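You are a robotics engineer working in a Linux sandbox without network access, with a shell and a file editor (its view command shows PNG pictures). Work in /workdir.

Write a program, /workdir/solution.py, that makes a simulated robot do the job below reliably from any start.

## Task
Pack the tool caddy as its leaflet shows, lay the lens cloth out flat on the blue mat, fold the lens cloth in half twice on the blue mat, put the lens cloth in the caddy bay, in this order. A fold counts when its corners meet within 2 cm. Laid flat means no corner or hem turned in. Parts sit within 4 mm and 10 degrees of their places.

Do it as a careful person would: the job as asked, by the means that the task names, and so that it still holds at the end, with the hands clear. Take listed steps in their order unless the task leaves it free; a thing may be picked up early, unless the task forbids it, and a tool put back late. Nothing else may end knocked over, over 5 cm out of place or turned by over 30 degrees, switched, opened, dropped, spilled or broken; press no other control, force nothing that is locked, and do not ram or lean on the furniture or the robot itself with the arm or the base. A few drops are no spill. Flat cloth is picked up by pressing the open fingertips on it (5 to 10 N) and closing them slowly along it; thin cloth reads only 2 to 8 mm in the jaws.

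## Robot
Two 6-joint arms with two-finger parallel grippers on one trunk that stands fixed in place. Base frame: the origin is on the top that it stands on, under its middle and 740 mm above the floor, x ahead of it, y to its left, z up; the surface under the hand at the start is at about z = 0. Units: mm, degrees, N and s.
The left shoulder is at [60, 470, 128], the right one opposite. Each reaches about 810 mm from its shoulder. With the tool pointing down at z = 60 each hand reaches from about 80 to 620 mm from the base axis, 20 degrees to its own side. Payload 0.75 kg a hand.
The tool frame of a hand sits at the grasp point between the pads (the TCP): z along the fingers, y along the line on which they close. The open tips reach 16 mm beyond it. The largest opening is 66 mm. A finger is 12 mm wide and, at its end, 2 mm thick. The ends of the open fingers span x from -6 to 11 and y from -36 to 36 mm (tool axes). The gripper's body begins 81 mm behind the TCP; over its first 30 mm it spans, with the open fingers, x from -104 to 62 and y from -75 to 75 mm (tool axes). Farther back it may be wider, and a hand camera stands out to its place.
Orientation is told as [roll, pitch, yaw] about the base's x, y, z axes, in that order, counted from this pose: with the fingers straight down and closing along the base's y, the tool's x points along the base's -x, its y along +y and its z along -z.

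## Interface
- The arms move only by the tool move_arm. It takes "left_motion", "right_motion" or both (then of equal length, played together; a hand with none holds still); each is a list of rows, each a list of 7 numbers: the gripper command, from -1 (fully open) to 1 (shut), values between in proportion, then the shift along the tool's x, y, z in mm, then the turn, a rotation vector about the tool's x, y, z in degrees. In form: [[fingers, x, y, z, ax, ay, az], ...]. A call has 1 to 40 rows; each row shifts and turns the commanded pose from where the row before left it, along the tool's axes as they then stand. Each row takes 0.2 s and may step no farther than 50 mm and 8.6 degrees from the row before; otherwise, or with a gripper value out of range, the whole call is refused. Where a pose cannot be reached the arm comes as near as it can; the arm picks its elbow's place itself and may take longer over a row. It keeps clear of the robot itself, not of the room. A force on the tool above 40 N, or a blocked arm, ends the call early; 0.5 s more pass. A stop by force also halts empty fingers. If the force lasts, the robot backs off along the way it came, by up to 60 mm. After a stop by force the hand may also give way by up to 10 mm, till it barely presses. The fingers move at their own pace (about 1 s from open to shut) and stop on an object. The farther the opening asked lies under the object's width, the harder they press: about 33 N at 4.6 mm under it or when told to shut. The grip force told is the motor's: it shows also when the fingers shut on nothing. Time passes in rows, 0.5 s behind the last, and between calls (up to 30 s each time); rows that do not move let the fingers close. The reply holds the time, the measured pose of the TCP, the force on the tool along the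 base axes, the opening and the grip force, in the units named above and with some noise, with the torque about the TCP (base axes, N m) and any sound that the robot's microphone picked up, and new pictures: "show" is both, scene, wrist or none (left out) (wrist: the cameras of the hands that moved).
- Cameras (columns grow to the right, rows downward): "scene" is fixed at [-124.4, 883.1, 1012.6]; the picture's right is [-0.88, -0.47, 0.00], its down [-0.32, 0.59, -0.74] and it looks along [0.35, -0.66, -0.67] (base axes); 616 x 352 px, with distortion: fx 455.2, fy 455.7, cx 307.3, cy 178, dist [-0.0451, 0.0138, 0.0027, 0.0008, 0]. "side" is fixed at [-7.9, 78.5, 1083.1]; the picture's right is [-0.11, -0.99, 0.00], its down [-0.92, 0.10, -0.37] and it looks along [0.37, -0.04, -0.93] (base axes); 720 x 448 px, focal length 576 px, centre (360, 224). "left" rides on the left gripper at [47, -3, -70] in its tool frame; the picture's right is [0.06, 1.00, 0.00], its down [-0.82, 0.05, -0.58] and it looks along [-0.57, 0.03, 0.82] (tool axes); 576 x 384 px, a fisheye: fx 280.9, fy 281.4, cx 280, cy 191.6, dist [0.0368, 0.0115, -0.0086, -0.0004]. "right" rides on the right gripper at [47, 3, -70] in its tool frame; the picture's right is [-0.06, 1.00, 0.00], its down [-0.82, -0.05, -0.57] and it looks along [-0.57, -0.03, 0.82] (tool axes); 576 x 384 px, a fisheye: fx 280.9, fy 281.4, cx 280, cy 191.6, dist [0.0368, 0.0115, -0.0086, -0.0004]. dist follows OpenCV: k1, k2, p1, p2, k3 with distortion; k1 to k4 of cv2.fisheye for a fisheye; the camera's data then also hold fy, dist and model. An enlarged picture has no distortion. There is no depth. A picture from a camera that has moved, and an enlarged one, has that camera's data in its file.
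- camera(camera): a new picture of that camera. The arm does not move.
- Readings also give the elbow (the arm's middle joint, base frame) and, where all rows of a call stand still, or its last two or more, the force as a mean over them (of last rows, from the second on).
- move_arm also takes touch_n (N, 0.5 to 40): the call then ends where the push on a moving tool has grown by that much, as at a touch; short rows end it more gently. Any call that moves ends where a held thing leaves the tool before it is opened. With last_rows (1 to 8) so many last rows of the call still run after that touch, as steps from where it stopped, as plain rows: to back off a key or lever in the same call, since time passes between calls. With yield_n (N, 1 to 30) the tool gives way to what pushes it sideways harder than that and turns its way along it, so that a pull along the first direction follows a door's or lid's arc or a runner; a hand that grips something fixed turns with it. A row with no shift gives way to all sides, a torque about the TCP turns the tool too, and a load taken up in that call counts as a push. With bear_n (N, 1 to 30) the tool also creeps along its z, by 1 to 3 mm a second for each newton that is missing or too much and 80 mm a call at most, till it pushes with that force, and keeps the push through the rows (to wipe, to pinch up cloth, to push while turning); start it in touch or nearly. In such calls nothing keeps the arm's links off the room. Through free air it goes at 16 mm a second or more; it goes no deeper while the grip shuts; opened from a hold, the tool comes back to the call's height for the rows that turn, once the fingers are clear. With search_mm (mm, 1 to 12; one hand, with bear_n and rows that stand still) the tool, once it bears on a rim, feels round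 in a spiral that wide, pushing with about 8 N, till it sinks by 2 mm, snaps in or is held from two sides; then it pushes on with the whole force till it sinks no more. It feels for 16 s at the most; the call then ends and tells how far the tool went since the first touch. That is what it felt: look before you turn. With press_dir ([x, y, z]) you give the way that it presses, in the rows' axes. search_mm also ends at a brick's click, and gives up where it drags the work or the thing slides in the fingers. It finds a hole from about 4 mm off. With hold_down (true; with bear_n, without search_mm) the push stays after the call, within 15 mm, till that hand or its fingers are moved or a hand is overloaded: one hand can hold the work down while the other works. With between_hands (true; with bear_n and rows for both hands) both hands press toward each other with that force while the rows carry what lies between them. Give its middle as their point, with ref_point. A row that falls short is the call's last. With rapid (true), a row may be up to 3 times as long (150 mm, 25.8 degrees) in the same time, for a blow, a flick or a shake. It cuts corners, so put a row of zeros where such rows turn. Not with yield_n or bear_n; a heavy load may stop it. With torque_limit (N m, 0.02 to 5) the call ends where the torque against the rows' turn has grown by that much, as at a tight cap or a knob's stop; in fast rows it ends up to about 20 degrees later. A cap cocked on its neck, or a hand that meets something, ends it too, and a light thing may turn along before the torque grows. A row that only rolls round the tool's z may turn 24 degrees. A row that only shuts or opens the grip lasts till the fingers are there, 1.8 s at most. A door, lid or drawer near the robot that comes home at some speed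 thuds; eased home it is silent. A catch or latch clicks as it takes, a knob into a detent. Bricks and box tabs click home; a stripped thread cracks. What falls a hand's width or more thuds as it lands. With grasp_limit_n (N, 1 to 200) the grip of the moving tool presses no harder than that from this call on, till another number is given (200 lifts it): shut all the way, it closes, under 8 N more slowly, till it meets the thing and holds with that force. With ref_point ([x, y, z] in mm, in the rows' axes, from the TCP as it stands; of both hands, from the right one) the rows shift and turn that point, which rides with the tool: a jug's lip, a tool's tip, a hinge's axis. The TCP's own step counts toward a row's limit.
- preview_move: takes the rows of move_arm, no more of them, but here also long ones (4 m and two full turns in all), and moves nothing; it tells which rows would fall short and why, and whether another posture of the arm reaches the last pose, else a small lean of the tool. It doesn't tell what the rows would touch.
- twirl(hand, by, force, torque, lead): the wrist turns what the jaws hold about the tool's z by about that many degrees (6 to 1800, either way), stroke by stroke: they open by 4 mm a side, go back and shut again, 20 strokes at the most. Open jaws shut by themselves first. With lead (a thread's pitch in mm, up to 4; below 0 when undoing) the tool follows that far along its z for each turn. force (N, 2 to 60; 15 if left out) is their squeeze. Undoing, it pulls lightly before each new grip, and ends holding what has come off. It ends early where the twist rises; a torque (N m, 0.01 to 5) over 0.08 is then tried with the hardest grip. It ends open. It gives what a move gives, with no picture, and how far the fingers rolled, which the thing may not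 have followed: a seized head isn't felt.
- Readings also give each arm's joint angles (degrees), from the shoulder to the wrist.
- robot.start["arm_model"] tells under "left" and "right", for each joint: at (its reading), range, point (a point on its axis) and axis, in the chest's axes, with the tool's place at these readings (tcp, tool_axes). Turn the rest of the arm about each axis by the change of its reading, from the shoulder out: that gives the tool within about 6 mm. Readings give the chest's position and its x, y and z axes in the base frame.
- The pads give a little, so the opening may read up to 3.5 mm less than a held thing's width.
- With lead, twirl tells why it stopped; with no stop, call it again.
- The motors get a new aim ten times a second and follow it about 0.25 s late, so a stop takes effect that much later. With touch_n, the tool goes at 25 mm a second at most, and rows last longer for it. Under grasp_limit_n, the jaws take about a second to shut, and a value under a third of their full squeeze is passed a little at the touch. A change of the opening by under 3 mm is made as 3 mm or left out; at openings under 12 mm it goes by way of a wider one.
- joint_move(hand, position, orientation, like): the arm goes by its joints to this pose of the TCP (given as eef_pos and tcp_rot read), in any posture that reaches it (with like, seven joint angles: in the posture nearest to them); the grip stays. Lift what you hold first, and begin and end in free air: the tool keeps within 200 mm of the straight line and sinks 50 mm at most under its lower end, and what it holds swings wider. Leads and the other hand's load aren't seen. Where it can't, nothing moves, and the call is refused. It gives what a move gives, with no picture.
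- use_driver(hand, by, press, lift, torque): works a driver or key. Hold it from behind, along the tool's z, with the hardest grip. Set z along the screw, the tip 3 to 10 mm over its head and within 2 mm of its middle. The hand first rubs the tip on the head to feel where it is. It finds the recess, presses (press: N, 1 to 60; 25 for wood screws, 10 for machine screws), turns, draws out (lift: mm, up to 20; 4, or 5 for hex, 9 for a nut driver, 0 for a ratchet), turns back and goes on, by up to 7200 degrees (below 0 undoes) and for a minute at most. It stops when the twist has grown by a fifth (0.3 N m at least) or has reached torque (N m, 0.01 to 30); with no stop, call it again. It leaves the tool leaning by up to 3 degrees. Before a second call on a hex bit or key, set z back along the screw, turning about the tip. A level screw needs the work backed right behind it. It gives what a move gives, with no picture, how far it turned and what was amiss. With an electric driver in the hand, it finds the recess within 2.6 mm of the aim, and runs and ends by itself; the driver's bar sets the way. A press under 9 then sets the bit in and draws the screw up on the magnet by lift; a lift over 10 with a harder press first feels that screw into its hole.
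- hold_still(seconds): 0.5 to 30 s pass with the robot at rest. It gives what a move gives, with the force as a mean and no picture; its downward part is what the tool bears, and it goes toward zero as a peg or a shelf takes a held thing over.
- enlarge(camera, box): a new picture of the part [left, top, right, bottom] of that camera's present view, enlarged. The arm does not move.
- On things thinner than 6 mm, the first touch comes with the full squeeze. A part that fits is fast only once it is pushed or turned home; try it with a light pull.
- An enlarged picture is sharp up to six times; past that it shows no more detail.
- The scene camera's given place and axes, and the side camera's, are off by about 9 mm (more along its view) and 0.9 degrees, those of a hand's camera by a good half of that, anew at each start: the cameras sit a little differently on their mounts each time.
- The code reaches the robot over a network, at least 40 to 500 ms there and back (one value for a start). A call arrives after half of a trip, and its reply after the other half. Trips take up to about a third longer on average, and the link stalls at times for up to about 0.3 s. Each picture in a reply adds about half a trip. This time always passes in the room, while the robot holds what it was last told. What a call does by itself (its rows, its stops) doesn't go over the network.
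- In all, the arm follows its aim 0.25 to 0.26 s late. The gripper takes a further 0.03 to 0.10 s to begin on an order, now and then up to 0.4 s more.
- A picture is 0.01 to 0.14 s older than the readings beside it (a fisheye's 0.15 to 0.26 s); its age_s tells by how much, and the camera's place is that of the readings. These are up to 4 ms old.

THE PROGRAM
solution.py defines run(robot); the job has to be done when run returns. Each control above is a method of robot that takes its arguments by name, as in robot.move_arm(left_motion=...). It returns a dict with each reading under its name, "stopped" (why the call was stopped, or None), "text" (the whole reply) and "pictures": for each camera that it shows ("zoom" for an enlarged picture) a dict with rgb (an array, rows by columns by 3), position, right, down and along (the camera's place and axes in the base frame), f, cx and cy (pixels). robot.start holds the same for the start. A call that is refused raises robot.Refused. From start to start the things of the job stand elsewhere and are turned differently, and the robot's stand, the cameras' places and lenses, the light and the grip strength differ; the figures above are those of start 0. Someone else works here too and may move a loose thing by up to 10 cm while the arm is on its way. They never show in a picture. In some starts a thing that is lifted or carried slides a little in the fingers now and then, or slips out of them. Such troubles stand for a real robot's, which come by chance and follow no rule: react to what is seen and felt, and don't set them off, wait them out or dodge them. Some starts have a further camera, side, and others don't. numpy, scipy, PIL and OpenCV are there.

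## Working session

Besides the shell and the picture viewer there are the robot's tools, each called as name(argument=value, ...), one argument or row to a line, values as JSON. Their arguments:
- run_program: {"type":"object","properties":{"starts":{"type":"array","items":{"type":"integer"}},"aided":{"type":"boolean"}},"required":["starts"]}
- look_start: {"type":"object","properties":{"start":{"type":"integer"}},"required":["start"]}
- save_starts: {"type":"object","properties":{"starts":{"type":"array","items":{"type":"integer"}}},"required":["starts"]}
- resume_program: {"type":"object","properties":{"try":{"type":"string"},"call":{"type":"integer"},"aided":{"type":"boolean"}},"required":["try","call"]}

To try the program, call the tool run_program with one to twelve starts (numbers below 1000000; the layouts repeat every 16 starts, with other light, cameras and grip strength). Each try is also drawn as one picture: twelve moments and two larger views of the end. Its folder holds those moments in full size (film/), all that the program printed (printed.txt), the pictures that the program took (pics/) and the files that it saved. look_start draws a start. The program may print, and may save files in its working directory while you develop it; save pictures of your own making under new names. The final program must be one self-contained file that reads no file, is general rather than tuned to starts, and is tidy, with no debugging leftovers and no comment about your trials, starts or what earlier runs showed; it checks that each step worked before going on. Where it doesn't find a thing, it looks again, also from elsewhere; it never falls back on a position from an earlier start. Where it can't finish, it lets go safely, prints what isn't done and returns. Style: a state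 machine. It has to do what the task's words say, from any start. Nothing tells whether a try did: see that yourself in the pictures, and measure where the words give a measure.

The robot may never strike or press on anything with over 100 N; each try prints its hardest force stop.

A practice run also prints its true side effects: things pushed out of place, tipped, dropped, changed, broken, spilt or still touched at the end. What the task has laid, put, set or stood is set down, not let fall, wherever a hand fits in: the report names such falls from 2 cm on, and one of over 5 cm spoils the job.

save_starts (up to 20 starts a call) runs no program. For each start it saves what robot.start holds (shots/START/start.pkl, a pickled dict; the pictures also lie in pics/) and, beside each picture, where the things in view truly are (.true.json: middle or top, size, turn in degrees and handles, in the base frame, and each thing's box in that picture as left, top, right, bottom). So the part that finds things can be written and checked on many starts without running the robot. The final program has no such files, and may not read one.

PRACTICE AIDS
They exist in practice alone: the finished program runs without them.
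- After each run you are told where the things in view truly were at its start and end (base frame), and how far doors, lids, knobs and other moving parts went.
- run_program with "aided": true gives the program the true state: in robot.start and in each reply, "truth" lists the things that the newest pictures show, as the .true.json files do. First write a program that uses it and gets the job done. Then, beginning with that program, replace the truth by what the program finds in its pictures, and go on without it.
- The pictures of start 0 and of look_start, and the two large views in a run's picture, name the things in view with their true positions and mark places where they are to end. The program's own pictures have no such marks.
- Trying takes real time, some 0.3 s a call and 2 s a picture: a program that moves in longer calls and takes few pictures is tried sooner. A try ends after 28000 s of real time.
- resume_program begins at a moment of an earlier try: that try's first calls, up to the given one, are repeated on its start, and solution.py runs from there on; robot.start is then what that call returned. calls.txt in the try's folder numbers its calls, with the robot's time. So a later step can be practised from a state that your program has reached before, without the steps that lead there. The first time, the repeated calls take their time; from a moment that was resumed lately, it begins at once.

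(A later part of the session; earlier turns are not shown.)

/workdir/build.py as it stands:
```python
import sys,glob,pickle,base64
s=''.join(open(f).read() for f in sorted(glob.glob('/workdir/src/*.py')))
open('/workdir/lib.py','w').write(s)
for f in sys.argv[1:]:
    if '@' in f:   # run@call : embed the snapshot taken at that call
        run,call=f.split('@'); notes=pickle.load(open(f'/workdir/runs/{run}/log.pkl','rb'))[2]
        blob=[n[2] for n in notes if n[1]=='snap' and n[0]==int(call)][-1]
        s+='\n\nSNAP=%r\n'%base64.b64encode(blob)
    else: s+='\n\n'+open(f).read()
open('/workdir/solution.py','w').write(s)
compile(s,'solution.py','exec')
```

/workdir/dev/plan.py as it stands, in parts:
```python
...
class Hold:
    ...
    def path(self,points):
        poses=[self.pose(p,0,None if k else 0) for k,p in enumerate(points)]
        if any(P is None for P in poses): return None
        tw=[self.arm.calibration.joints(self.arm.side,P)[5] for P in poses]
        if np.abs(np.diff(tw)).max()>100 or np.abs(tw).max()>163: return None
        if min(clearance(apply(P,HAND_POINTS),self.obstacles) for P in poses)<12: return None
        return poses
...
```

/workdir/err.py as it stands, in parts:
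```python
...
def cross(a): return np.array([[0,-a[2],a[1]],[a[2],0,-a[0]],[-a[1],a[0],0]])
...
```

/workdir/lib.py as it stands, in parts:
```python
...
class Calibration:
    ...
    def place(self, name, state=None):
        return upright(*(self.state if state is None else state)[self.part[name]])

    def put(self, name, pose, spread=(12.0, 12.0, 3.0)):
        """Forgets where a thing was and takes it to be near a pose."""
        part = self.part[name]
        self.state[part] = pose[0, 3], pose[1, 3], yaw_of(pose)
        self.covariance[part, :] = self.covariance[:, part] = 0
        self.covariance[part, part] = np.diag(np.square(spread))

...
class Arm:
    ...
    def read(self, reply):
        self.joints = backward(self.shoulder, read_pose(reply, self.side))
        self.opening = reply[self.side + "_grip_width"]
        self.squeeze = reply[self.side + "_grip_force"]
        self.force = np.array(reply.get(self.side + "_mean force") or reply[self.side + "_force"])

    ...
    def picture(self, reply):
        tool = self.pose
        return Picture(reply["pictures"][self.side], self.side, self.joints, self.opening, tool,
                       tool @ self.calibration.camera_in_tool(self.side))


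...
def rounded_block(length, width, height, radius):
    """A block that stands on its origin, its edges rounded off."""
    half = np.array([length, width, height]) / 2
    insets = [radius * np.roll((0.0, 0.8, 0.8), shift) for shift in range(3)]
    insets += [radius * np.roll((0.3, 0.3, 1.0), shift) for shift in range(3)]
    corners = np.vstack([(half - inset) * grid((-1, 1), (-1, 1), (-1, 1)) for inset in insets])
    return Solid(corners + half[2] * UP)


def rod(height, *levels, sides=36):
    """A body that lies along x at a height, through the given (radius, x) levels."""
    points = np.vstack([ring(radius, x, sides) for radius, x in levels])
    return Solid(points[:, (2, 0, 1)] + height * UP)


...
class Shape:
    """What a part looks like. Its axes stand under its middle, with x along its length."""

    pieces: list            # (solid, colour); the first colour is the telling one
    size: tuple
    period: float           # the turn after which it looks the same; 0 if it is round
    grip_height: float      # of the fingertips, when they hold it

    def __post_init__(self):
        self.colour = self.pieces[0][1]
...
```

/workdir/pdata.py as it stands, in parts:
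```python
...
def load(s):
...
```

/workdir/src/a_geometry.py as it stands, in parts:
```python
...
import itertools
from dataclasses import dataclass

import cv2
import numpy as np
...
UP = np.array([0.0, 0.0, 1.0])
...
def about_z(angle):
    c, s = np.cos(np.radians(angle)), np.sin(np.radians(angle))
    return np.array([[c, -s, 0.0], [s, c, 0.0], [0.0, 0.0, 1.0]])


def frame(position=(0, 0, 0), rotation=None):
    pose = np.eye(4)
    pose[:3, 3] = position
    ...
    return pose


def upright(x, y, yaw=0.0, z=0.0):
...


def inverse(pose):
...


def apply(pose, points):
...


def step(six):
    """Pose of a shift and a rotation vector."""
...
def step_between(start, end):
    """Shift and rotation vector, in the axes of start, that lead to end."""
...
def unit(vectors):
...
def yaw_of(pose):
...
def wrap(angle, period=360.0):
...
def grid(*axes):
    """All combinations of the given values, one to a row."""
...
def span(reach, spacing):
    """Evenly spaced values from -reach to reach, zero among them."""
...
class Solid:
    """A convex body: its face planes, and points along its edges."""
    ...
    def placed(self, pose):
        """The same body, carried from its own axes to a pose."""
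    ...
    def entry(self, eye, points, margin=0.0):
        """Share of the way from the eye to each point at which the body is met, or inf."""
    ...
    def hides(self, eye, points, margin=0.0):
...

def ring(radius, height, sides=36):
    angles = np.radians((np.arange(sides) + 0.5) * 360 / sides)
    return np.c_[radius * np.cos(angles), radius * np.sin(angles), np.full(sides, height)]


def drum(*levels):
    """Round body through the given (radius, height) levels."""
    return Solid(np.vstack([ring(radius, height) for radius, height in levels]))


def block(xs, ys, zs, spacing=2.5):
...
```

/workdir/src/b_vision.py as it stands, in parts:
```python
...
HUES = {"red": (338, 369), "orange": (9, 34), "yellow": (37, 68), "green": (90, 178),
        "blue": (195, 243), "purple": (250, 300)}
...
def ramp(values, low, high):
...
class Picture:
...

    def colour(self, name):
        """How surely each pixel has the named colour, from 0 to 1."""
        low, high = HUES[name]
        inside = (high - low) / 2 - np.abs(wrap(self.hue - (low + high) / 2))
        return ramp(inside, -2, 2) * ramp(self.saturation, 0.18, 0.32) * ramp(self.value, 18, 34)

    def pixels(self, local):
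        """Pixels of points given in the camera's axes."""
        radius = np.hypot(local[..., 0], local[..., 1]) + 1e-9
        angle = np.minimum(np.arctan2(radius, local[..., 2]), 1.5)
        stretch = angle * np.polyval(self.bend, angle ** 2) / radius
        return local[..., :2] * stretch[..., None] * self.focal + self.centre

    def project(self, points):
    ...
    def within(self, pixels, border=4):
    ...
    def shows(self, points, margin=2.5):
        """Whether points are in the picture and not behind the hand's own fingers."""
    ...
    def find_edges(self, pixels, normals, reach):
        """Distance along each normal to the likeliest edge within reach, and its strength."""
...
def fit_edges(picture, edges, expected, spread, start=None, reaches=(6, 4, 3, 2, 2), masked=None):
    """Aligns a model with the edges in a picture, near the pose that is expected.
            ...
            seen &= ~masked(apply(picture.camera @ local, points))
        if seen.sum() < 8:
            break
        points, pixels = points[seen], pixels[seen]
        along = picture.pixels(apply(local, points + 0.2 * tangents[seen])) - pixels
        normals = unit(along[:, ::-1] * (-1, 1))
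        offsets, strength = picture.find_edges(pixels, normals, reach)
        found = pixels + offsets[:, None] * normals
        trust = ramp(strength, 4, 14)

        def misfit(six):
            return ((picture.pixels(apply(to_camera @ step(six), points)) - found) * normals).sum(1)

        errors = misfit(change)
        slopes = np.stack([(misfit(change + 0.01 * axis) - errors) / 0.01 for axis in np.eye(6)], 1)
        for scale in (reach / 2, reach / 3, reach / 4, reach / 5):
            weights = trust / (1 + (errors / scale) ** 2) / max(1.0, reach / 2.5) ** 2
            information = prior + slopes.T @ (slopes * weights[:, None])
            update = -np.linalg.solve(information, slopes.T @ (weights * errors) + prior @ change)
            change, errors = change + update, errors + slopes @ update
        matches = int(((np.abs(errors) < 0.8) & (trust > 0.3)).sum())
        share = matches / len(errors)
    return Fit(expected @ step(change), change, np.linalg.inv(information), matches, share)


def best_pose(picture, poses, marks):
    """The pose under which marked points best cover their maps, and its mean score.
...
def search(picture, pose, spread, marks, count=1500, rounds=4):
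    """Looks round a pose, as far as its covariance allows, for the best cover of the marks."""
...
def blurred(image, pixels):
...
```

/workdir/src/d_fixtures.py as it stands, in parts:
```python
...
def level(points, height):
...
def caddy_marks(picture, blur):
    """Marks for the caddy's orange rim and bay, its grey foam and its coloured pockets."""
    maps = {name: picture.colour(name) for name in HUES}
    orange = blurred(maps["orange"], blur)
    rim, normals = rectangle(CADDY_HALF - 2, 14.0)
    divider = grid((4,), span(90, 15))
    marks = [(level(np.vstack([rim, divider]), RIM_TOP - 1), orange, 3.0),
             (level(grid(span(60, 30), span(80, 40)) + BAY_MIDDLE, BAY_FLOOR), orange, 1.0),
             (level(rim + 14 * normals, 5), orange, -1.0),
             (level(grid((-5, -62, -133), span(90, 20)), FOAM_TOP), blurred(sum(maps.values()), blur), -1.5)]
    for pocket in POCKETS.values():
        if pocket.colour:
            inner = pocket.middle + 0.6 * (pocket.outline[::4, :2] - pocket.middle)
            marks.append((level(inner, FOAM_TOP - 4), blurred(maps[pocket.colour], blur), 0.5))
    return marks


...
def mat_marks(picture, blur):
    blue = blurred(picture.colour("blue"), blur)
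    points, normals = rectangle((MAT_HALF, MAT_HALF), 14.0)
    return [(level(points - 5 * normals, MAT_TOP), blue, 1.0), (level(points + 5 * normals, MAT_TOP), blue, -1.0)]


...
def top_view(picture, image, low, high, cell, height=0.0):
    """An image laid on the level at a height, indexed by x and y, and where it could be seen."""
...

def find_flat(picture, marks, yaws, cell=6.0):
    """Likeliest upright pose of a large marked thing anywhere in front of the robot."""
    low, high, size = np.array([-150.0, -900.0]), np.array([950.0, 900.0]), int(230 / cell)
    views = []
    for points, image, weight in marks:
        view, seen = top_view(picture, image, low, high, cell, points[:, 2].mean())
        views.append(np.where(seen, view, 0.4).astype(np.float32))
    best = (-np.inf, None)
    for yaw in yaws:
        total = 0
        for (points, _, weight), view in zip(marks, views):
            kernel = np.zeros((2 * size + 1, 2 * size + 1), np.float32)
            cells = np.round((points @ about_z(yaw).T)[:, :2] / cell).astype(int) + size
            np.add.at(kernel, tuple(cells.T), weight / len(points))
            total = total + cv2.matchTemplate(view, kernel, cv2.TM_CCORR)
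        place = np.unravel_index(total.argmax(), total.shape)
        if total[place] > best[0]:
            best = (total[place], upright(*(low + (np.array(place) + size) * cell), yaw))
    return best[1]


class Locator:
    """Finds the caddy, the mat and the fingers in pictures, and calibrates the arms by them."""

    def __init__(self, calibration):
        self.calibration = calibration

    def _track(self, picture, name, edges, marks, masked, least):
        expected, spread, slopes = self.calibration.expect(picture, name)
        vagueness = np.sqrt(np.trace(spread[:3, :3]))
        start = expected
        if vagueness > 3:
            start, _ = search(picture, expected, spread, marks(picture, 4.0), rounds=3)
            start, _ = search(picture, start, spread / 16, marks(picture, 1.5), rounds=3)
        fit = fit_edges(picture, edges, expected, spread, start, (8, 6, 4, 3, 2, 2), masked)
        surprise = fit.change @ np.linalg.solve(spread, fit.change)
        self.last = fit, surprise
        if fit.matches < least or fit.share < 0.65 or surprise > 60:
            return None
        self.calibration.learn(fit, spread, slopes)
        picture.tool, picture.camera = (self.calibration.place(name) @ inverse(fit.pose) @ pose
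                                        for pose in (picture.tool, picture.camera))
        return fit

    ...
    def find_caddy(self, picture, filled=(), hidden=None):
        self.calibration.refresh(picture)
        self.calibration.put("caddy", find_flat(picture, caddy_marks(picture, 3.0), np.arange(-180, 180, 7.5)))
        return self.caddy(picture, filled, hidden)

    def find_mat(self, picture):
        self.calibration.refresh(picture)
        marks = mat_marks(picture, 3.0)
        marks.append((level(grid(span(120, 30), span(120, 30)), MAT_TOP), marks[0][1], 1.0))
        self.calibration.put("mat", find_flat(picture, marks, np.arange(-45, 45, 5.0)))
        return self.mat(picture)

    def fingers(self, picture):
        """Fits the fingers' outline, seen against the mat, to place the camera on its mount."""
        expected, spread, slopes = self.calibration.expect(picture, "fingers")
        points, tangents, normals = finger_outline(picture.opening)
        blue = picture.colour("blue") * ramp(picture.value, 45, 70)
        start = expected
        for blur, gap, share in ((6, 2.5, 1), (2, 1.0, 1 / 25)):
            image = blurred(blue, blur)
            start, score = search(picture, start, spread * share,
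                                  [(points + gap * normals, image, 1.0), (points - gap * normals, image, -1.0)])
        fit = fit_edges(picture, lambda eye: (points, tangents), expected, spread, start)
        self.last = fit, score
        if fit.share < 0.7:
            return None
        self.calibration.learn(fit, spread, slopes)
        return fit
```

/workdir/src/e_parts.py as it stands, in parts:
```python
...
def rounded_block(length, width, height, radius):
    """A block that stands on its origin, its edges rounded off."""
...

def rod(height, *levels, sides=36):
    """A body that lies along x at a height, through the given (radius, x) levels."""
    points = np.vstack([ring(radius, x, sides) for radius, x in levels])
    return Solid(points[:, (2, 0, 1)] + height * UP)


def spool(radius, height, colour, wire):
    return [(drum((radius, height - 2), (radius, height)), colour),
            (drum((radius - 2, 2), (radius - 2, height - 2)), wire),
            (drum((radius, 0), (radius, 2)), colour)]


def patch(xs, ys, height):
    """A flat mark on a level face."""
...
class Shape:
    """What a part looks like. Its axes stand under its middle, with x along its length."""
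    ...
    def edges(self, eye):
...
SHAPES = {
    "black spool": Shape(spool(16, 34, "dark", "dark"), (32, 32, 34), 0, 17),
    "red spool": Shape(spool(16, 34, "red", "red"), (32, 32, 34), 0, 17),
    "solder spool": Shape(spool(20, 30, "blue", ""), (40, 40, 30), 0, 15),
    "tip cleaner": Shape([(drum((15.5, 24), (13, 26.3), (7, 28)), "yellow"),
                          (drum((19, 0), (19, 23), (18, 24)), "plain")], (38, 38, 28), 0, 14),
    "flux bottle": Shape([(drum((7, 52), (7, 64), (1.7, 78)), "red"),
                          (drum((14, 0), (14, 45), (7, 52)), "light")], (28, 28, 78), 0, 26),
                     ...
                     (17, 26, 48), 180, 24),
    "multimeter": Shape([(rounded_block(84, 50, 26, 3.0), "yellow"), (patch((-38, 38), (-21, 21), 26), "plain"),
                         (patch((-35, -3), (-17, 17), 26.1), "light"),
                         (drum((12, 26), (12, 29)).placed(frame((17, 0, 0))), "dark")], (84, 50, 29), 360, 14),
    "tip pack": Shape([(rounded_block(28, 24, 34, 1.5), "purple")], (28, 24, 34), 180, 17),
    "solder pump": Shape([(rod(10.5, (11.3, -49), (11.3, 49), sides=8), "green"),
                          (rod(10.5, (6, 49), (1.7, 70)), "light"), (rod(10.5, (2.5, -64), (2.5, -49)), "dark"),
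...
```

View /workdir/tmp/a.png

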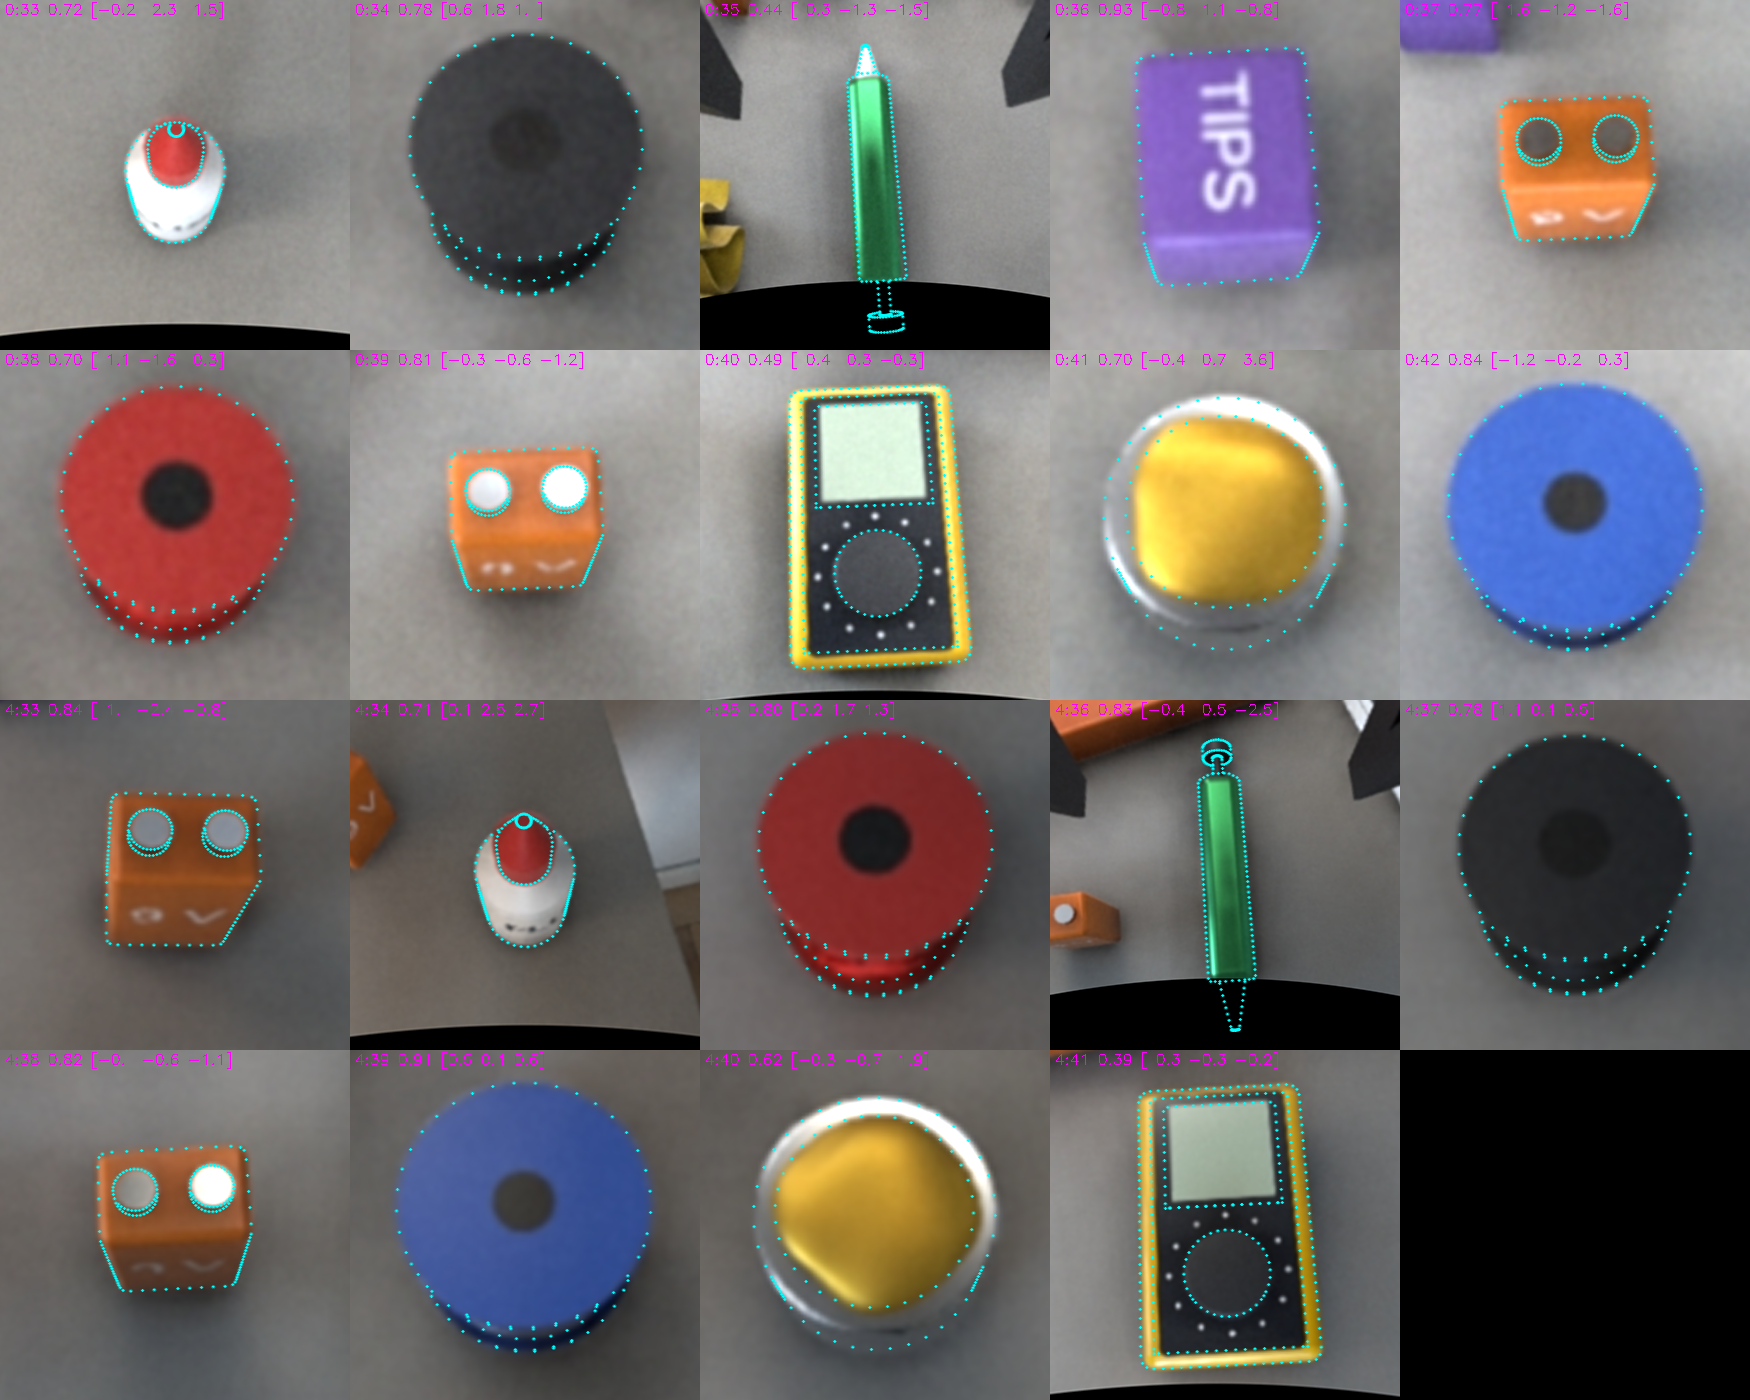

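```bash
cd /workdir && python3 - <<'E'
import re
s=open('src/a_geometry.py').read()
s=s.replace('''def ring(radius, height, sides=36):
    angles''','''def ring(radius, height, sides):
    angles''')
s=s.replace('''    return Solid(np.vstack([ring(radius, height) for radius, height in levels]))''','''    sides = int(6 + 2 * max(levels)[0])
    return Solid(np.vstack([ring(radius, height, sides) for radius, height in levels]))''')
open('src/a_geometry.py','w').write(s)
s=open('src/b_vision.py').read()
s=s.replace('''        trust = ramp(strength, 4, 14)
''','''        trust = ramp(strength, 4, 14)
        worth = trust * ramp(np.linalg.norm(along, axis=1), 0, 0.2)
''').replace("weights = trust / (1 +","weights = worth / (1 +")
open('src/b_vision.py','w').write(s)
s=open('src/e_parts.py').read()
s=s.replace("def rod(height, *levels, sides=36):","def rod(height, *levels, sides=16):")
s=s.replace('''    return [(drum((radius, height - 2), (radius, height)), colour),
            (drum((radius - 2, 2), (radius - 2, height - 2)), wire),
            (drum((radius, 0), (radius, 2)), colour)]''','''    return [(disc(radius, height - 0.1), colour), (disc(hole, height), ""), (disc(radius, 0), colour),
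            (drum((core, 0.1), (core, height - 0.2)), wire)]''').replace("def spool(radius, height, colour, wire):","""def disc(radius, height):
    return drum((radius, height), (radius, height + 0.05))


def spool(radius, core, hole, height, colour, wire):""")
s=s.replace('spool(16, 34,','spool(16, 14, 4.7, 34,').replace('spool(20, 30,','spool(20, 18, 4.7, 30,')
open('src/e_parts.py','w').write(s)
E
python3 build.py; cat > tune.py <<'E'
import sys
from pdata import *
np.set_printoptions(suppress=True,precision=2,linewidth=200)
B={'red spool':(lambda r,c,h:spool(r,c,h,34,'red','red'),[16,14,4.7]),
'black spool':(lambda r,c,h:spool(r,c,h,34,'red','red'),[16,14,4.7]),
'solder spool':(lambda r,c,h:spool(r,c,h,30,'red','red'),[20,18,4.7]),
'tip cleaner':(lambda r,h:[(drum((r,0),(r,h)),'')],[19,24]),
'flux bottle':(lambda r,a,b,c,d,e,f:[(drum((c,b),(c,d),(e,f)),'red'),(drum((r,0),(r,a),(c,b)),'')],[14,45,52,7,64,1.7,78]),
'battery':(lambda a,b,h,r,t,y,z:[(rounded_block(a,b,h,r),'')]+[(disc(t,z).placed(frame((0,k*y,0))),'') for k in(-1,1)],[17,26,45,1.5,3.7,6.5,48]),
'multimeter':(lambda l,w,h,r,a,b,c,d,e,f,g:[(rounded_block(l,w,h,r),''),(patch((-a,a),(-b,b),h),''),(patch((c,d),(-e,e),h+.1),''),(disc(f,29).placed(frame((g,0,0))),'')],[84,50,26,3,38.5,21,-34,-4.5,15.5,12,17]),
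'tip pack':(lambda a,b,h,r:[(rounded_block(a,b,h,r),'')],[28,24,34,1.5]),
'solder pump':(lambda r,a,b,c,d,e,f,g,h:[(rod(10.5,(r,a),(r,b),sides=8),''),(rod(10.5,(c,b),(d,e)),''),(rod(10.5,(2.5,f),(2.5,a)),''),(rod(10.5,(g,h),(g,f)),'')],[11.3,-49,49,6,1.7,70,-64,7.5,-70])}
D=[load(s) for s in (0,1,2,3,4,5,6,8,9,10,11)]
for name in sys.argv[1:]:
    build,p=B[name]; p=np.array(p,float); sh0=SHAPES[name]; V=[]
    for cal,T,S in D:
        for nm,pose,_,n in T:
            if nm!=name: continue
            cand=[]
            for P in S+[t[2] for t in T]:
                eye=P.camera[:3,3]; pts=apply(pose,sh0.hull.points)
                if P.shows(pts).mean()>0.9 and not any(SHAPES[o].hull.placed(q).hides(eye,pts).any() for o,q,_,_ in T if q is not pose): cand.append((np.linalg.norm(eye-pose[:3,3]),P))
            for d,P in sorted(cand,key=lambda c:c[0])[:2 if name=='battery' else 4]:
                f=fit_edges(P,sh0.edges,pose,np.diag([3,3,0.7,.2,.2,3])**2,reaches=(6,4,3,2)); V.append((P,pose,f.pose))
    def cost(p):
        sh=Shape(build(*p),sh0.size,0,0); c=[];z=[]
        for P,pose,st in V:
            f=fit_edges(P,sh.edges,pose,np.diag([3,3,0.7,.2,.2,3])**2,st,reaches=(2.5,2))
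            pts,tg=sh.edges(apply(inverse(f.pose),P.camera[:3,3])); px=P.project(apply(f.pose,pts)); al=P.project(apply(f.pose,pts+.2*tg))-px; ok=P.within(px)
            o,sg=P.find_edges(px,unit(al[:,::-1]*(-1,1)),2.5); w=ramp(np.linalg.norm(al,axis=1),0,.2)*ok
            c.append(-(w*ramp(sg,3,20)/(1+(o/0.6)**2)).sum()/w.sum()+0.01*(f.change[2]/0.7)**2); z.append(f.change[2])
        return np.mean(c),np.mean(z)
    best=cost(p); print(name,len(V),best)
    for stp in (0.8,0.4,0.2):
        for i in range(len(p)):
            for sg in (1,-1):
                moved_=False
                for k in range(4):
                    q=p.copy(); q[i]+=sg*stp
                    try: c=cost(q)
                    except Exception: break
                    if c[0]<best[0]-0.001: best,p,moved_=c,q,True
                    else: break
                if moved_: break
    print(name,p,np.round(best,3),flush=True)
E
export OMP_NUM_THREADS=1 OPENBLAS_NUM_THREADS=1; (python3 tune.py 'red spool' 'solder spool' 'tip cleaner' 'flux bottle' 'battery' 'black spool' > tmp/t1.txt 2>&1 & python3 tune.py multimeter 'tip pack' 'solder pump' > tmp/t2.txt 2>&1; wait); cat tmp/t1.txt tmp/t2.txt
```

```text
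red spool 44 (np.float64(-0.5542462024569316), np.float64(0.06317766371750752))
red spool [16.  16.   4.7] [-0.72  0.05]
solder spool 37 (np.float64(-0.6068081444096588), np.float64(0.25999050404993596))
solder spool [20.2 17.4  4.7] [-0.63 -0.15]
tip cleaner 39 (np.float64(-0.3942170369719016), np.float64(0.09996367020180923))
tip cleaner [19.  27.8] [-0.51 -0.09]
flux bottle 44 (np.float64(-0.5360772329913087), np.float64(0.4121016501624624))
flux bottle [14.4 44.2 53.   7.8 64.8  1.9 77.2] [-0.7   0.14]
battery 40 (np.float64(-0.7215307129678443), np.float64(-0.38379150910003007))
battery [16.6 25.8 45.   1.7  3.7  6.3 48. ] [-0.76  0.04]
black spool 42 (np.float64(-0.4472663261478703), np.float64(-0.015553085922787115))
black spool [16.  16.   4.9] [-0.62 -0.19]
multimeter 30 (np.float64(-0.6035505254338922), np.float64(-0.2289064869785177))
multimeter [ 84.6  50.   26.    3.8  38.5  19.8 -35.6  -4.7  15.3  12.   17. ] [-0.81  0.17]
tip pack 38 (np.float64(-0.6623358543185985), np.float64(-0.11208193910046158))
tip pack [27.2 23.6 34.8  1.5] [-0.68  0.08]
solder pump 30 (np.float64(-0.5893924502023444), np.float64(0.2041272792018586))
solder pump [ 11.3 -48.2  49.8   7.2   1.7  70.6 -64.8   7.5 -70. ] [-0.64  0.04]
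```

```bash
cd /workdir && python3 - <<'E'
s=open('src/b_vision.py').read()
old=s[s.index("    def colour(self, name):"):s.index("    def pixels(self, local):")]
new='''    @cached_property
    def colours(self):
        """How surely each pixel has each colour, from 0 to 1."""
        vivid = ramp(self.saturation, 0.18, 0.32) * ramp(self.value, 18, 34)
        maps = {name: vivid * ramp((high - low) / 2 - np.abs(wrap(self.hue - (low + high) / 2)), -2, 2)
                for name, (low, high) in HUES.items()}
        maps["plain"] = 1 - ramp(self.saturation, 0.28, 0.42) * ramp(self.value, 18, 34)
        shade = self.value / self._ground(1 - vivid)
        maps["dark"] = ramp(shade, 0.76, 0.58) * maps["plain"]
        maps["light"] = ramp(shade, 1.05, 1.3) * maps["plain"]
        return maps

    def _ground(self, grey):
        """Brightness that the bare top has about each pixel."""
        value, grey = self.value[::4, ::4], grey[::4, ::4]
        ground = np.quantile(value[grey >= np.median(grey)], 0.65)
        for _ in range(4):
            weight = 1e-3 + grey * (value > 0.72 * ground) * (value < 1.3 * ground)
            ground = blurred(weight * value, 8) / blurred(weight, 8)
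        return cv2.resize(ground + 1, self.value.shape[::-1])

'''
s=s.replace(old,new)
open('src/b_vision.py','w').write(s)
s=open('src/a_geometry.py').read()
s=s.replace("from dataclasses import dataclass\n","from dataclasses import dataclass\nfrom functools import cached_property\n")
open('src/a_geometry.py','w').write(s)
s=open('src/d_fixtures.py').read()
s=s.replace('maps = {name: picture.colour(name) for name in HUES}','maps = {name: picture.colours[name] for name in HUES}').replace('picture.colour("blue")','picture.colours["blue"]')
s=s.replace("        self.last = fit, surprise\n","").replace("        self.last = fit, score\n","").replace("start, score = search(picture, start, spread * share,\n                                  [","start, _ = search(picture, start, spread * share,\n                              [")
old=s[s.index("def find_flat("):s.index("class Locator:")]
new='''def find_flat(picture, marks, yaws, low=(-150, -900), high=(950, 900), cell=6.0, count=1, allowed=None):
    """Likeliest upright poses of a marked thing in a region, the best first."""
    size = int(max(np.linalg.norm(points[:, :2], axis=1).max() for points, _, _ in marks) / cell) + 1
    views = []
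    for points, image, _ in marks:
        view, seen = top_view(picture, image, np.subtract(low, size * cell), np.add(high, size * cell), cell,
                              points[:, 2].mean())
        views.append(np.where(seen, view, 0.4).astype(np.float32))
    scores = []
    for yaw in yaws:
        total = 0
        for (points, _, weight), view in zip(marks, views):
            kernel = np.zeros((2 * size + 1, 2 * size + 1), np.float32)
            cells = np.round((points @ about_z(yaw).T)[:, :2] / cell).astype(int) + size
            np.add.at(kernel, tuple(cells.T), weight / len(points))
            total = total + cv2.matchTemplate(view, kernel, cv2.TM_CCORR)
        scores.append(total)
    places = low + cell * grid(*map(np.arange, total.shape))
    best, turns = np.max(scores, 0).ravel(), np.argmax(scores, 0).ravel()
    if allowed:
        best[~allowed(level(places, marks[0][0][:, 2].mean()))] = -np.inf
    poses = []
    for _ in range(count):
        index = best.argmax()
        poses.append(upright(*places[index], yaws[turns[index]]))
        best[np.linalg.norm(places - places[index], axis=1) < 0.8 * size * cell] = -np.inf
    return poses


'''
s=s.replace(old,new)
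s=s.replace('''        self.calibration.put("caddy", find_flat(picture, caddy_marks(picture, 3.0), np.arange(-180, 180, 7.5)))''','''        self.calibration.put("caddy", *find_flat(picture, caddy_marks(picture, 3.0), np.arange(-180, 180, 7.5)))''').replace('put("mat", find_flat(','put("mat", *find_flat(')
open('src/d_fixtures.py','w').write(s)
E
cat > src/e_parts.py <<'E'


# ---------------------------------------------------------------- the parts

def rounded_block(length, width, height, radius):
    """A block that stands on its origin, its edges rounded off."""
    half = np.array([length, width, height]) / 2
    insets = [radius * np.roll(inset, shift) for inset in ((0.0, 0.8, 0.8), (0.3, 0.3, 1.0)) for shift in range(3)]
    corners = np.vstack([(half - inset) * grid((-1, 1), (-1, 1), (-1, 1)) for inset in insets])
    return Solid(corners + half[2] * UP)


def rod(height, *levels, sides=16):
    """A body that lies along x at a height, through the given (radius, x) levels."""
    points = np.vstack([ring(radius, x, sides) for radius, x in levels])
    return Solid(points[:, (2, 0, 1)] + height * UP)


def disc(radius, height, x=0.0, y=0.0):
    return drum((radius, height), (radius, height + 0.05)).placed(frame((x, y, 0)))


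def patch(xs, ys, height):
    return block(xs, ys, (height, height + 0.05))


@dataclass(eq=False)
class Shape:
    """What a part looks like. Its axes stand under its middle, with x along its length."""

    pieces: list            # (solid, colour); the first colour is the telling one
    size: tuple
    period: float           # the turn after which it looks the same; 0 if it is round
    grip_height: float      # of the fingertips, when they hold it
    vague: int = 0          # so many of the first pieces have no exact outline

    def __post_init__(self):
        self.colour = self.pieces[0][1]
        self.hull = Solid(np.vstack([solid.corners for solid, _ in self.pieces]), spacing=5)
        self.middle = self.size[2] / 2 * UP
        self.yaws = np.arange(0, self.period or 1, 10.0)

    def edges(self, eye):
        found = []
        for solid, _ in self.pieces[self.vague:]:
            points, tangents = solid.edges(eye)
            lifted = points + 0.6 * unit(eye - points)
            free = ~np.any([other.hides(eye, lifted) for other, _ in self.pieces], axis=0)
            found.append((points[free], tangents[free]))
        return tuple(np.vstack(arrays) for arrays in zip(*found))

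    def marks(self, picture, eye):
        """Marks for the part's colours, and for the lack of its colour round it, as an eye sees it."""
        sight = unit(self.middle - eye)
        across = unit(np.cross(sight, (0.6, 0.8, 0.01)))
        steps_across = span(np.linalg.norm(self.size) / 2 + 7, np.sqrt(self.size[0] * self.size[1]) / 12)
        targets = self.middle + grid(steps_across, steps_across) @ [across, np.cross(sight, across)]
        entries = np.array([solid.entry(eye, targets) for solid, _ in self.pieces])
        share = entries.min(0)
        hit = np.isfinite(share)
        points = eye + share[hit, None] * (targets[hit] - eye)
        shown = np.array([colour for _, colour in self.pieces])[entries.argmin(0)[hit]]
        halo = np.isfinite(self.hull.entry(eye, targets, 6)) & ~np.isfinite(self.hull.entry(eye, targets, 1.5))
        marks = [(points[shown == colour], picture.colours[colour], 3.0 if colour == self.colour else 1.0)
                 for colour in dict.fromkeys(colour for _, colour in self.pieces) if colour]
        marks.append((targets[halo], picture.colours[self.colour], -3.0))
        return [mark for mark in marks if len(mark[0])]


def wire_spool(colour):
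    return Shape([(drum((16, 0), (16, 34)), colour), (disc(4.7, 34), "")], (32, 32, 34), 0, 17)


def battery():
    terminals = [(disc(3.7, 48, y=y), "") for y in (-6.4, 6.4)]
    return Shape([(rounded_block(16.8, 25.9, 45, 1.7), "orange")] + terminals, (17, 26, 48), 180, 24)


SHAPES = {
    "black spool": wire_spool("dark"),
    "red spool": wire_spool("red"),
    "solder spool": Shape([(disc(20.1, 29.9), "blue"), (disc(4.7, 30), ""), (disc(20.1, 0), "blue"),
                           (drum((17.4, 0.1), (17.4, 29.8)), "")], (40, 40, 30), 0, 15),
    "tip cleaner": Shape([(disc(15, 27.8), "yellow"), (drum((19, 0), (19, 27.5)), "plain")], (38, 38, 28), 0, 14, 1),
    "flux bottle": Shape([(drum((7.7, 53), (7.7, 64.8), (1.9, 77.5)), "red"),
                          (drum((14.2, 0), (14.2, 44.2), (7.7, 53)), "light")], (28, 28, 78), 0, 26),
    "battery": battery(),
    "multimeter": Shape([(rounded_block(84.3, 50, 26, 3.6), "yellow"),
                         (patch((-38.5, 38.5), (-19.8, 19.8), 26), "plain"),
                         (patch((-35.5, -4.7), (-15.3, 15.3), 26.1), "light"),
                         (disc(12, 29, x=17), "dark")], (84, 50, 29), 360, 14),
    "tip pack": Shape([(rounded_block(27.6, 23.8, 34.2, 1.5), "purple")], (28, 24, 34), 180, 17),
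    "solder pump": Shape([(rod(10.5, (11.3, -48.2), (11.3, 49.8), sides=8), "green"),
                          (rod(10.5, (7.2, 49.8), (1.7, 70.3)), "light"),
                          (rod(10.5, (2.5, -64.6), (2.5, -48.2), sides=8), ""),
                          (rod(10.5, (7.5, -70), (7.5, -64.6)), "dark")], (140, 21, 21), 360, 6),
}
ON_TABLE = np.diag([4.0, 4.0, 1.0, 0.4, 0.4, 6.0]) ** 2


def sight_part(picture, shape, pose, masked, spread=ON_TABLE, expected=None):
    """Fits a part near a pose. Gives the fit, and how well colours and edges agree with it."""
    def marks_at(place):
        marks = shape.marks(picture, apply(inverse(place), picture.camera[:3, 3]))
        seen = [~masked(apply(place, points)) for points, _, _ in marks]
        return [(points[free], image, weight) for (points, image, weight), free in zip(marks, seen)], seen[0].mean()

    start, _ = search(picture, pose, spread, marks_at(pose)[0], count=150, rounds=3)
    if not shape.period:
        start = start @ step((0, 0, 0, 0, 0, -step_between(pose, start)[5]))
        spread = spread * np.diag([1, 1, 1, 1, 1, 1e-4])
    fit = fit_edges(picture, shape.edges, pose if expected is None else expected, spread, start, (5, 3, 2, 2), masked)
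    marks, in_view = marks_at(fit.pose)
    return fit, best_pose(picture, [fit.pose], marks)[1], in_view


def sightings(picture, shape, hidden, low, high, count=3):
    """Scores and poses of what looks most like the part in a region of the table."""
    def masked(points):
        return ~picture.shows(points) | hidden(points)

    found = []
    for pose in find_flat(picture, shape.marks(picture, 2000 * UP), shape.yaws, low, high, 4.0, count,
                          lambda points: ~masked(points)):
        fit, score, in_view = sight_part(picture, shape, pose, masked)
        found.append((score, fit.share, in_view, fit.pose))
    return found
E
python3 build.py; sed -i 's/P.colour(.red.)/P.colours["red"]/' pdata.py
cat > tmp/det.py <<'E'
import sys,time; sys.path.insert(0,'/workdir')
from pdata import *
import pickle
rows=[]
for s in map(int,sys.argv[1:]):
    cal,T,S=load(s); c=cal.place('caddy')
    fixed=[block((-180,180),(-108,108),(0,28),500).placed(c),Solid(np.vstack([grid((196,390),(-192,235),(0,)),grid((348,390),(-192,235),(258,))]),500).placed(c),drum((105,0),(105,12),(80,128)).placed(frame((60,-470,0)))]
    for k,P in enumerate(S+[t[2] for t in T[::3]]):
        t0=time.time(); eye=P.camera[:3,3]
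        hidden=lambda pts:np.any([f.hides(eye,pts,1) for f in fixed],axis=0)
        for name,sh in SHAPES.items():
            for sc,share,iv,pose in sightings(P,sh,hidden,(-30,c[1,3]-470),(770,c[1,3]-20)):
                d=[(np.linalg.norm((pose-q)[:2,3]),wrap(yaw_of(pose)-yaw_of(q),sh.period or 1),i) for i,(nm,q,_,_) in enumerate(T) if nm==name]
                rows.append((s,k,name,sc,share,iv,*(min(d) if d else (99,0,-1)),pose[0,3],pose[1,3],np.linalg.norm(eye-pose[:3,3])))
    print(s,len(T),time.time()-t0,flush=True)
pickle.dump(rows,open(f'tmp/det{sys.argv[1]}.pkl','wb'))
E
export OMP_NUM_THREADS=1 OPENBLAS_NUM_THREADS=1; (python3 tmp/det.py 0 1 2 3 4 5 & python3 tmp/det.py 6 7 8 9 10 11; wait)
```

```text
6 9 1.8238921165466309
0 10 1.7551381587982178
1 9 1.9039819240570068
7 10 1.6717684268951416
2 10 1.6648504734039307
8 10 1.7499768733978271
9 9 1.98968505859375
3 10 1.7935144901275635
10 10 1.8613479137420654
4 9 1.8771934509277344
11 10 2.0042552947998047
5 10 2.063840866088867
```

```bash
cd /workdir && cat > tmp/det2.py <<'E'
import pickle,numpy as np
np.set_printoptions(suppress=True,precision=2,linewidth=200)
R=pickle.load(open('tmp/det0.pkl','rb'))+pickle.load(open('tmp/det6.pkl','rb'))
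for name in dict.fromkeys(r[2] for r in R):
    rs=[r for r in R if r[2]==name and r[5]>0.7]
    good=[r for r in rs if r[6]<8]; bad=[r for r in rs if r[6]>=8]
    best={}
    for r in good:
        if r[1]<6: best[(r[0],r[8])]=max(best.get((r[0],r[8]),(0,)),(r[3]*r[4],r[3],r[4],r[6],r[7]))
    b=np.array(list(best.values()))
    print(name,len(b),'best-of-survey min',np.sort(b[:,0])[:3],'err',b[:,3].max().round(1),np.abs(b[:,4]).max().round(1),'| all good q',np.quantile([r[3] for r in good],[.05,.25,.5]),np.quantile([r[4] for r in good],[.05,.25,.5]))
    print('     bad',[(r[0],r[1],round(float(r[3]),2),round(r[4],2),int(r[9]),int(r[10])) for r in sorted(bad,key=lambda r:-r[3]*r[4])[:5]])
E
python3 tmp/det2.py
```

```text
black spool 9 best-of-survey min [0.28 0.47 0.5 ] err 3.8 0.4 | all good q [0.72 0.85 0.94] [0.35 0.52 0.6 ]
     bad [(11, 1, 0.56, 0.6, 223, -411), (3, 1, 0.64, 0.5, 133, -311), (6, 0, 0.69, 0.45, 67, -262), (4, 0, 0.63, 0.45, 124, -248), (2, 1, 0.67, 0.4, 324, -394)]
red spool 12 best-of-survey min [0.79 0.81 0.85] err 5.4 0.4 | all good q [0.96 0.97 0.98] [0.73 0.8  0.85]
     bad [(11, 3, 0.56, 0.35, 687, -433), (10, 9, 0.63, 0.31, 363, -425), (3, 7, 0.48, 0.27, 364, -291), (10, 4, 0.44, 0.29, 550, -332), (3, 7, 0.39, 0.31, 372, -331)]
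solder spool 12 best-of-survey min [0.68 0.71 0.71] err 2.7 0.4 | all good q [0.62 0.91 0.94] [0.2  0.66 0.73]
     bad [(11, 3, 0.43, 0.2, 355, -313), (11, 5, 0.43, 0.13, 355, -307), (4, 5, 0.43, 0.13, 347, -302), (9, 7, 0.17, 0.25, 747, -367), (9, 7, 0.17, 0.23, 740, -367)]
tip cleaner 11 best-of-survey min [0.64 0.65 0.71] err 3.1 0.4 | all good q [0.94 0.96 0.97] [0.49 0.63 0.69]
     bad [(6, 2, 0.98, 0.85, 651, -439), (6, 7, 0.98, 0.79, 651, -439), (6, 3, 0.97, 0.78, 651, -439), (6, 5, 0.97, 0.67, 652, -438), (6, 4, 0.98, 0.65, 650, -439)]
flux bottle 12 best-of-survey min [0.64 0.66 0.72] err 7.9 0.4 | all good q [0.8  0.88 0.93] [0.67 0.75 0.83]
     bad [(9, 2, 0.94, 0.7, 574, -414), (4, 5, 0.42, 0.67, 618, -156), (2, 5, 0.51, 0.53, 627, -213), (6, 5, 0.43, 0.47, 616, -203), (3, 7, 0.41, 0.47, 623, -159)]
battery 13 best-of-survey min [0.24 0.34 0.34] err 6.0 61.8 | all good q [0.58 0.72 0.86] [0.37 0.45 0.59]
     bad [(10, 2, 0.69, 0.7, 527, -491), (9, 6, 0.59, 0.53, 690, -416), (3, 7, 0.62, 0.5, 530, -329), (6, 4, 0.58, 0.52, 465, -337), (11, 1, 0.63, 0.46, 429, -315)]
multimeter 12 best-of-survey min [0.78 0.82 0.84] err 2.0 0.8 | all good q [0.77 0.85 0.9 ] [0.79 0.87 0.92]
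     bad [(7, 1, 0.58, 0.57, 266, -273), (0, 9, 0.52, 0.58, 220, -236), (7, 9, 0.53, 0.53, 266, -272), (4, 1, 0.54, 0.49, 101, -246), (1, 1, 0.53, 0.48, 267, -404)]
tip pack 11 best-of-survey min [0.4  0.49 0.7 ] err 4.5 89.2 | all good q [0.62 0.74 0.82] [0.3  0.46 0.59]
     bad [(4, 5, 0.81, 0.6, 672, -430), (8, 1, 0.79, 0.54, 577, -392), (4, 6, 0.84, 0.48, 679, -434), (4, 4, 0.75, 0.5, 672, -431), (11, 1, 0.6, 0.6, 498, -299)]
solder pump 12 best-of-survey min [0.73 0.74 0.74] err 5.0 0.8 | all good q [0.72 0.85 0.93] [0.5  0.62 0.76]
     bad [(2, 5, 0.63, 0.31, 729, -497), (0, 8, 0.34, 0.37, 530, -203), (8, 5, 0.35, 0.33, 767, -420), (11, 5, 0.37, 0.3, 756, -404), (9, 3, 0.39, 0.29, 723, -550)]
```

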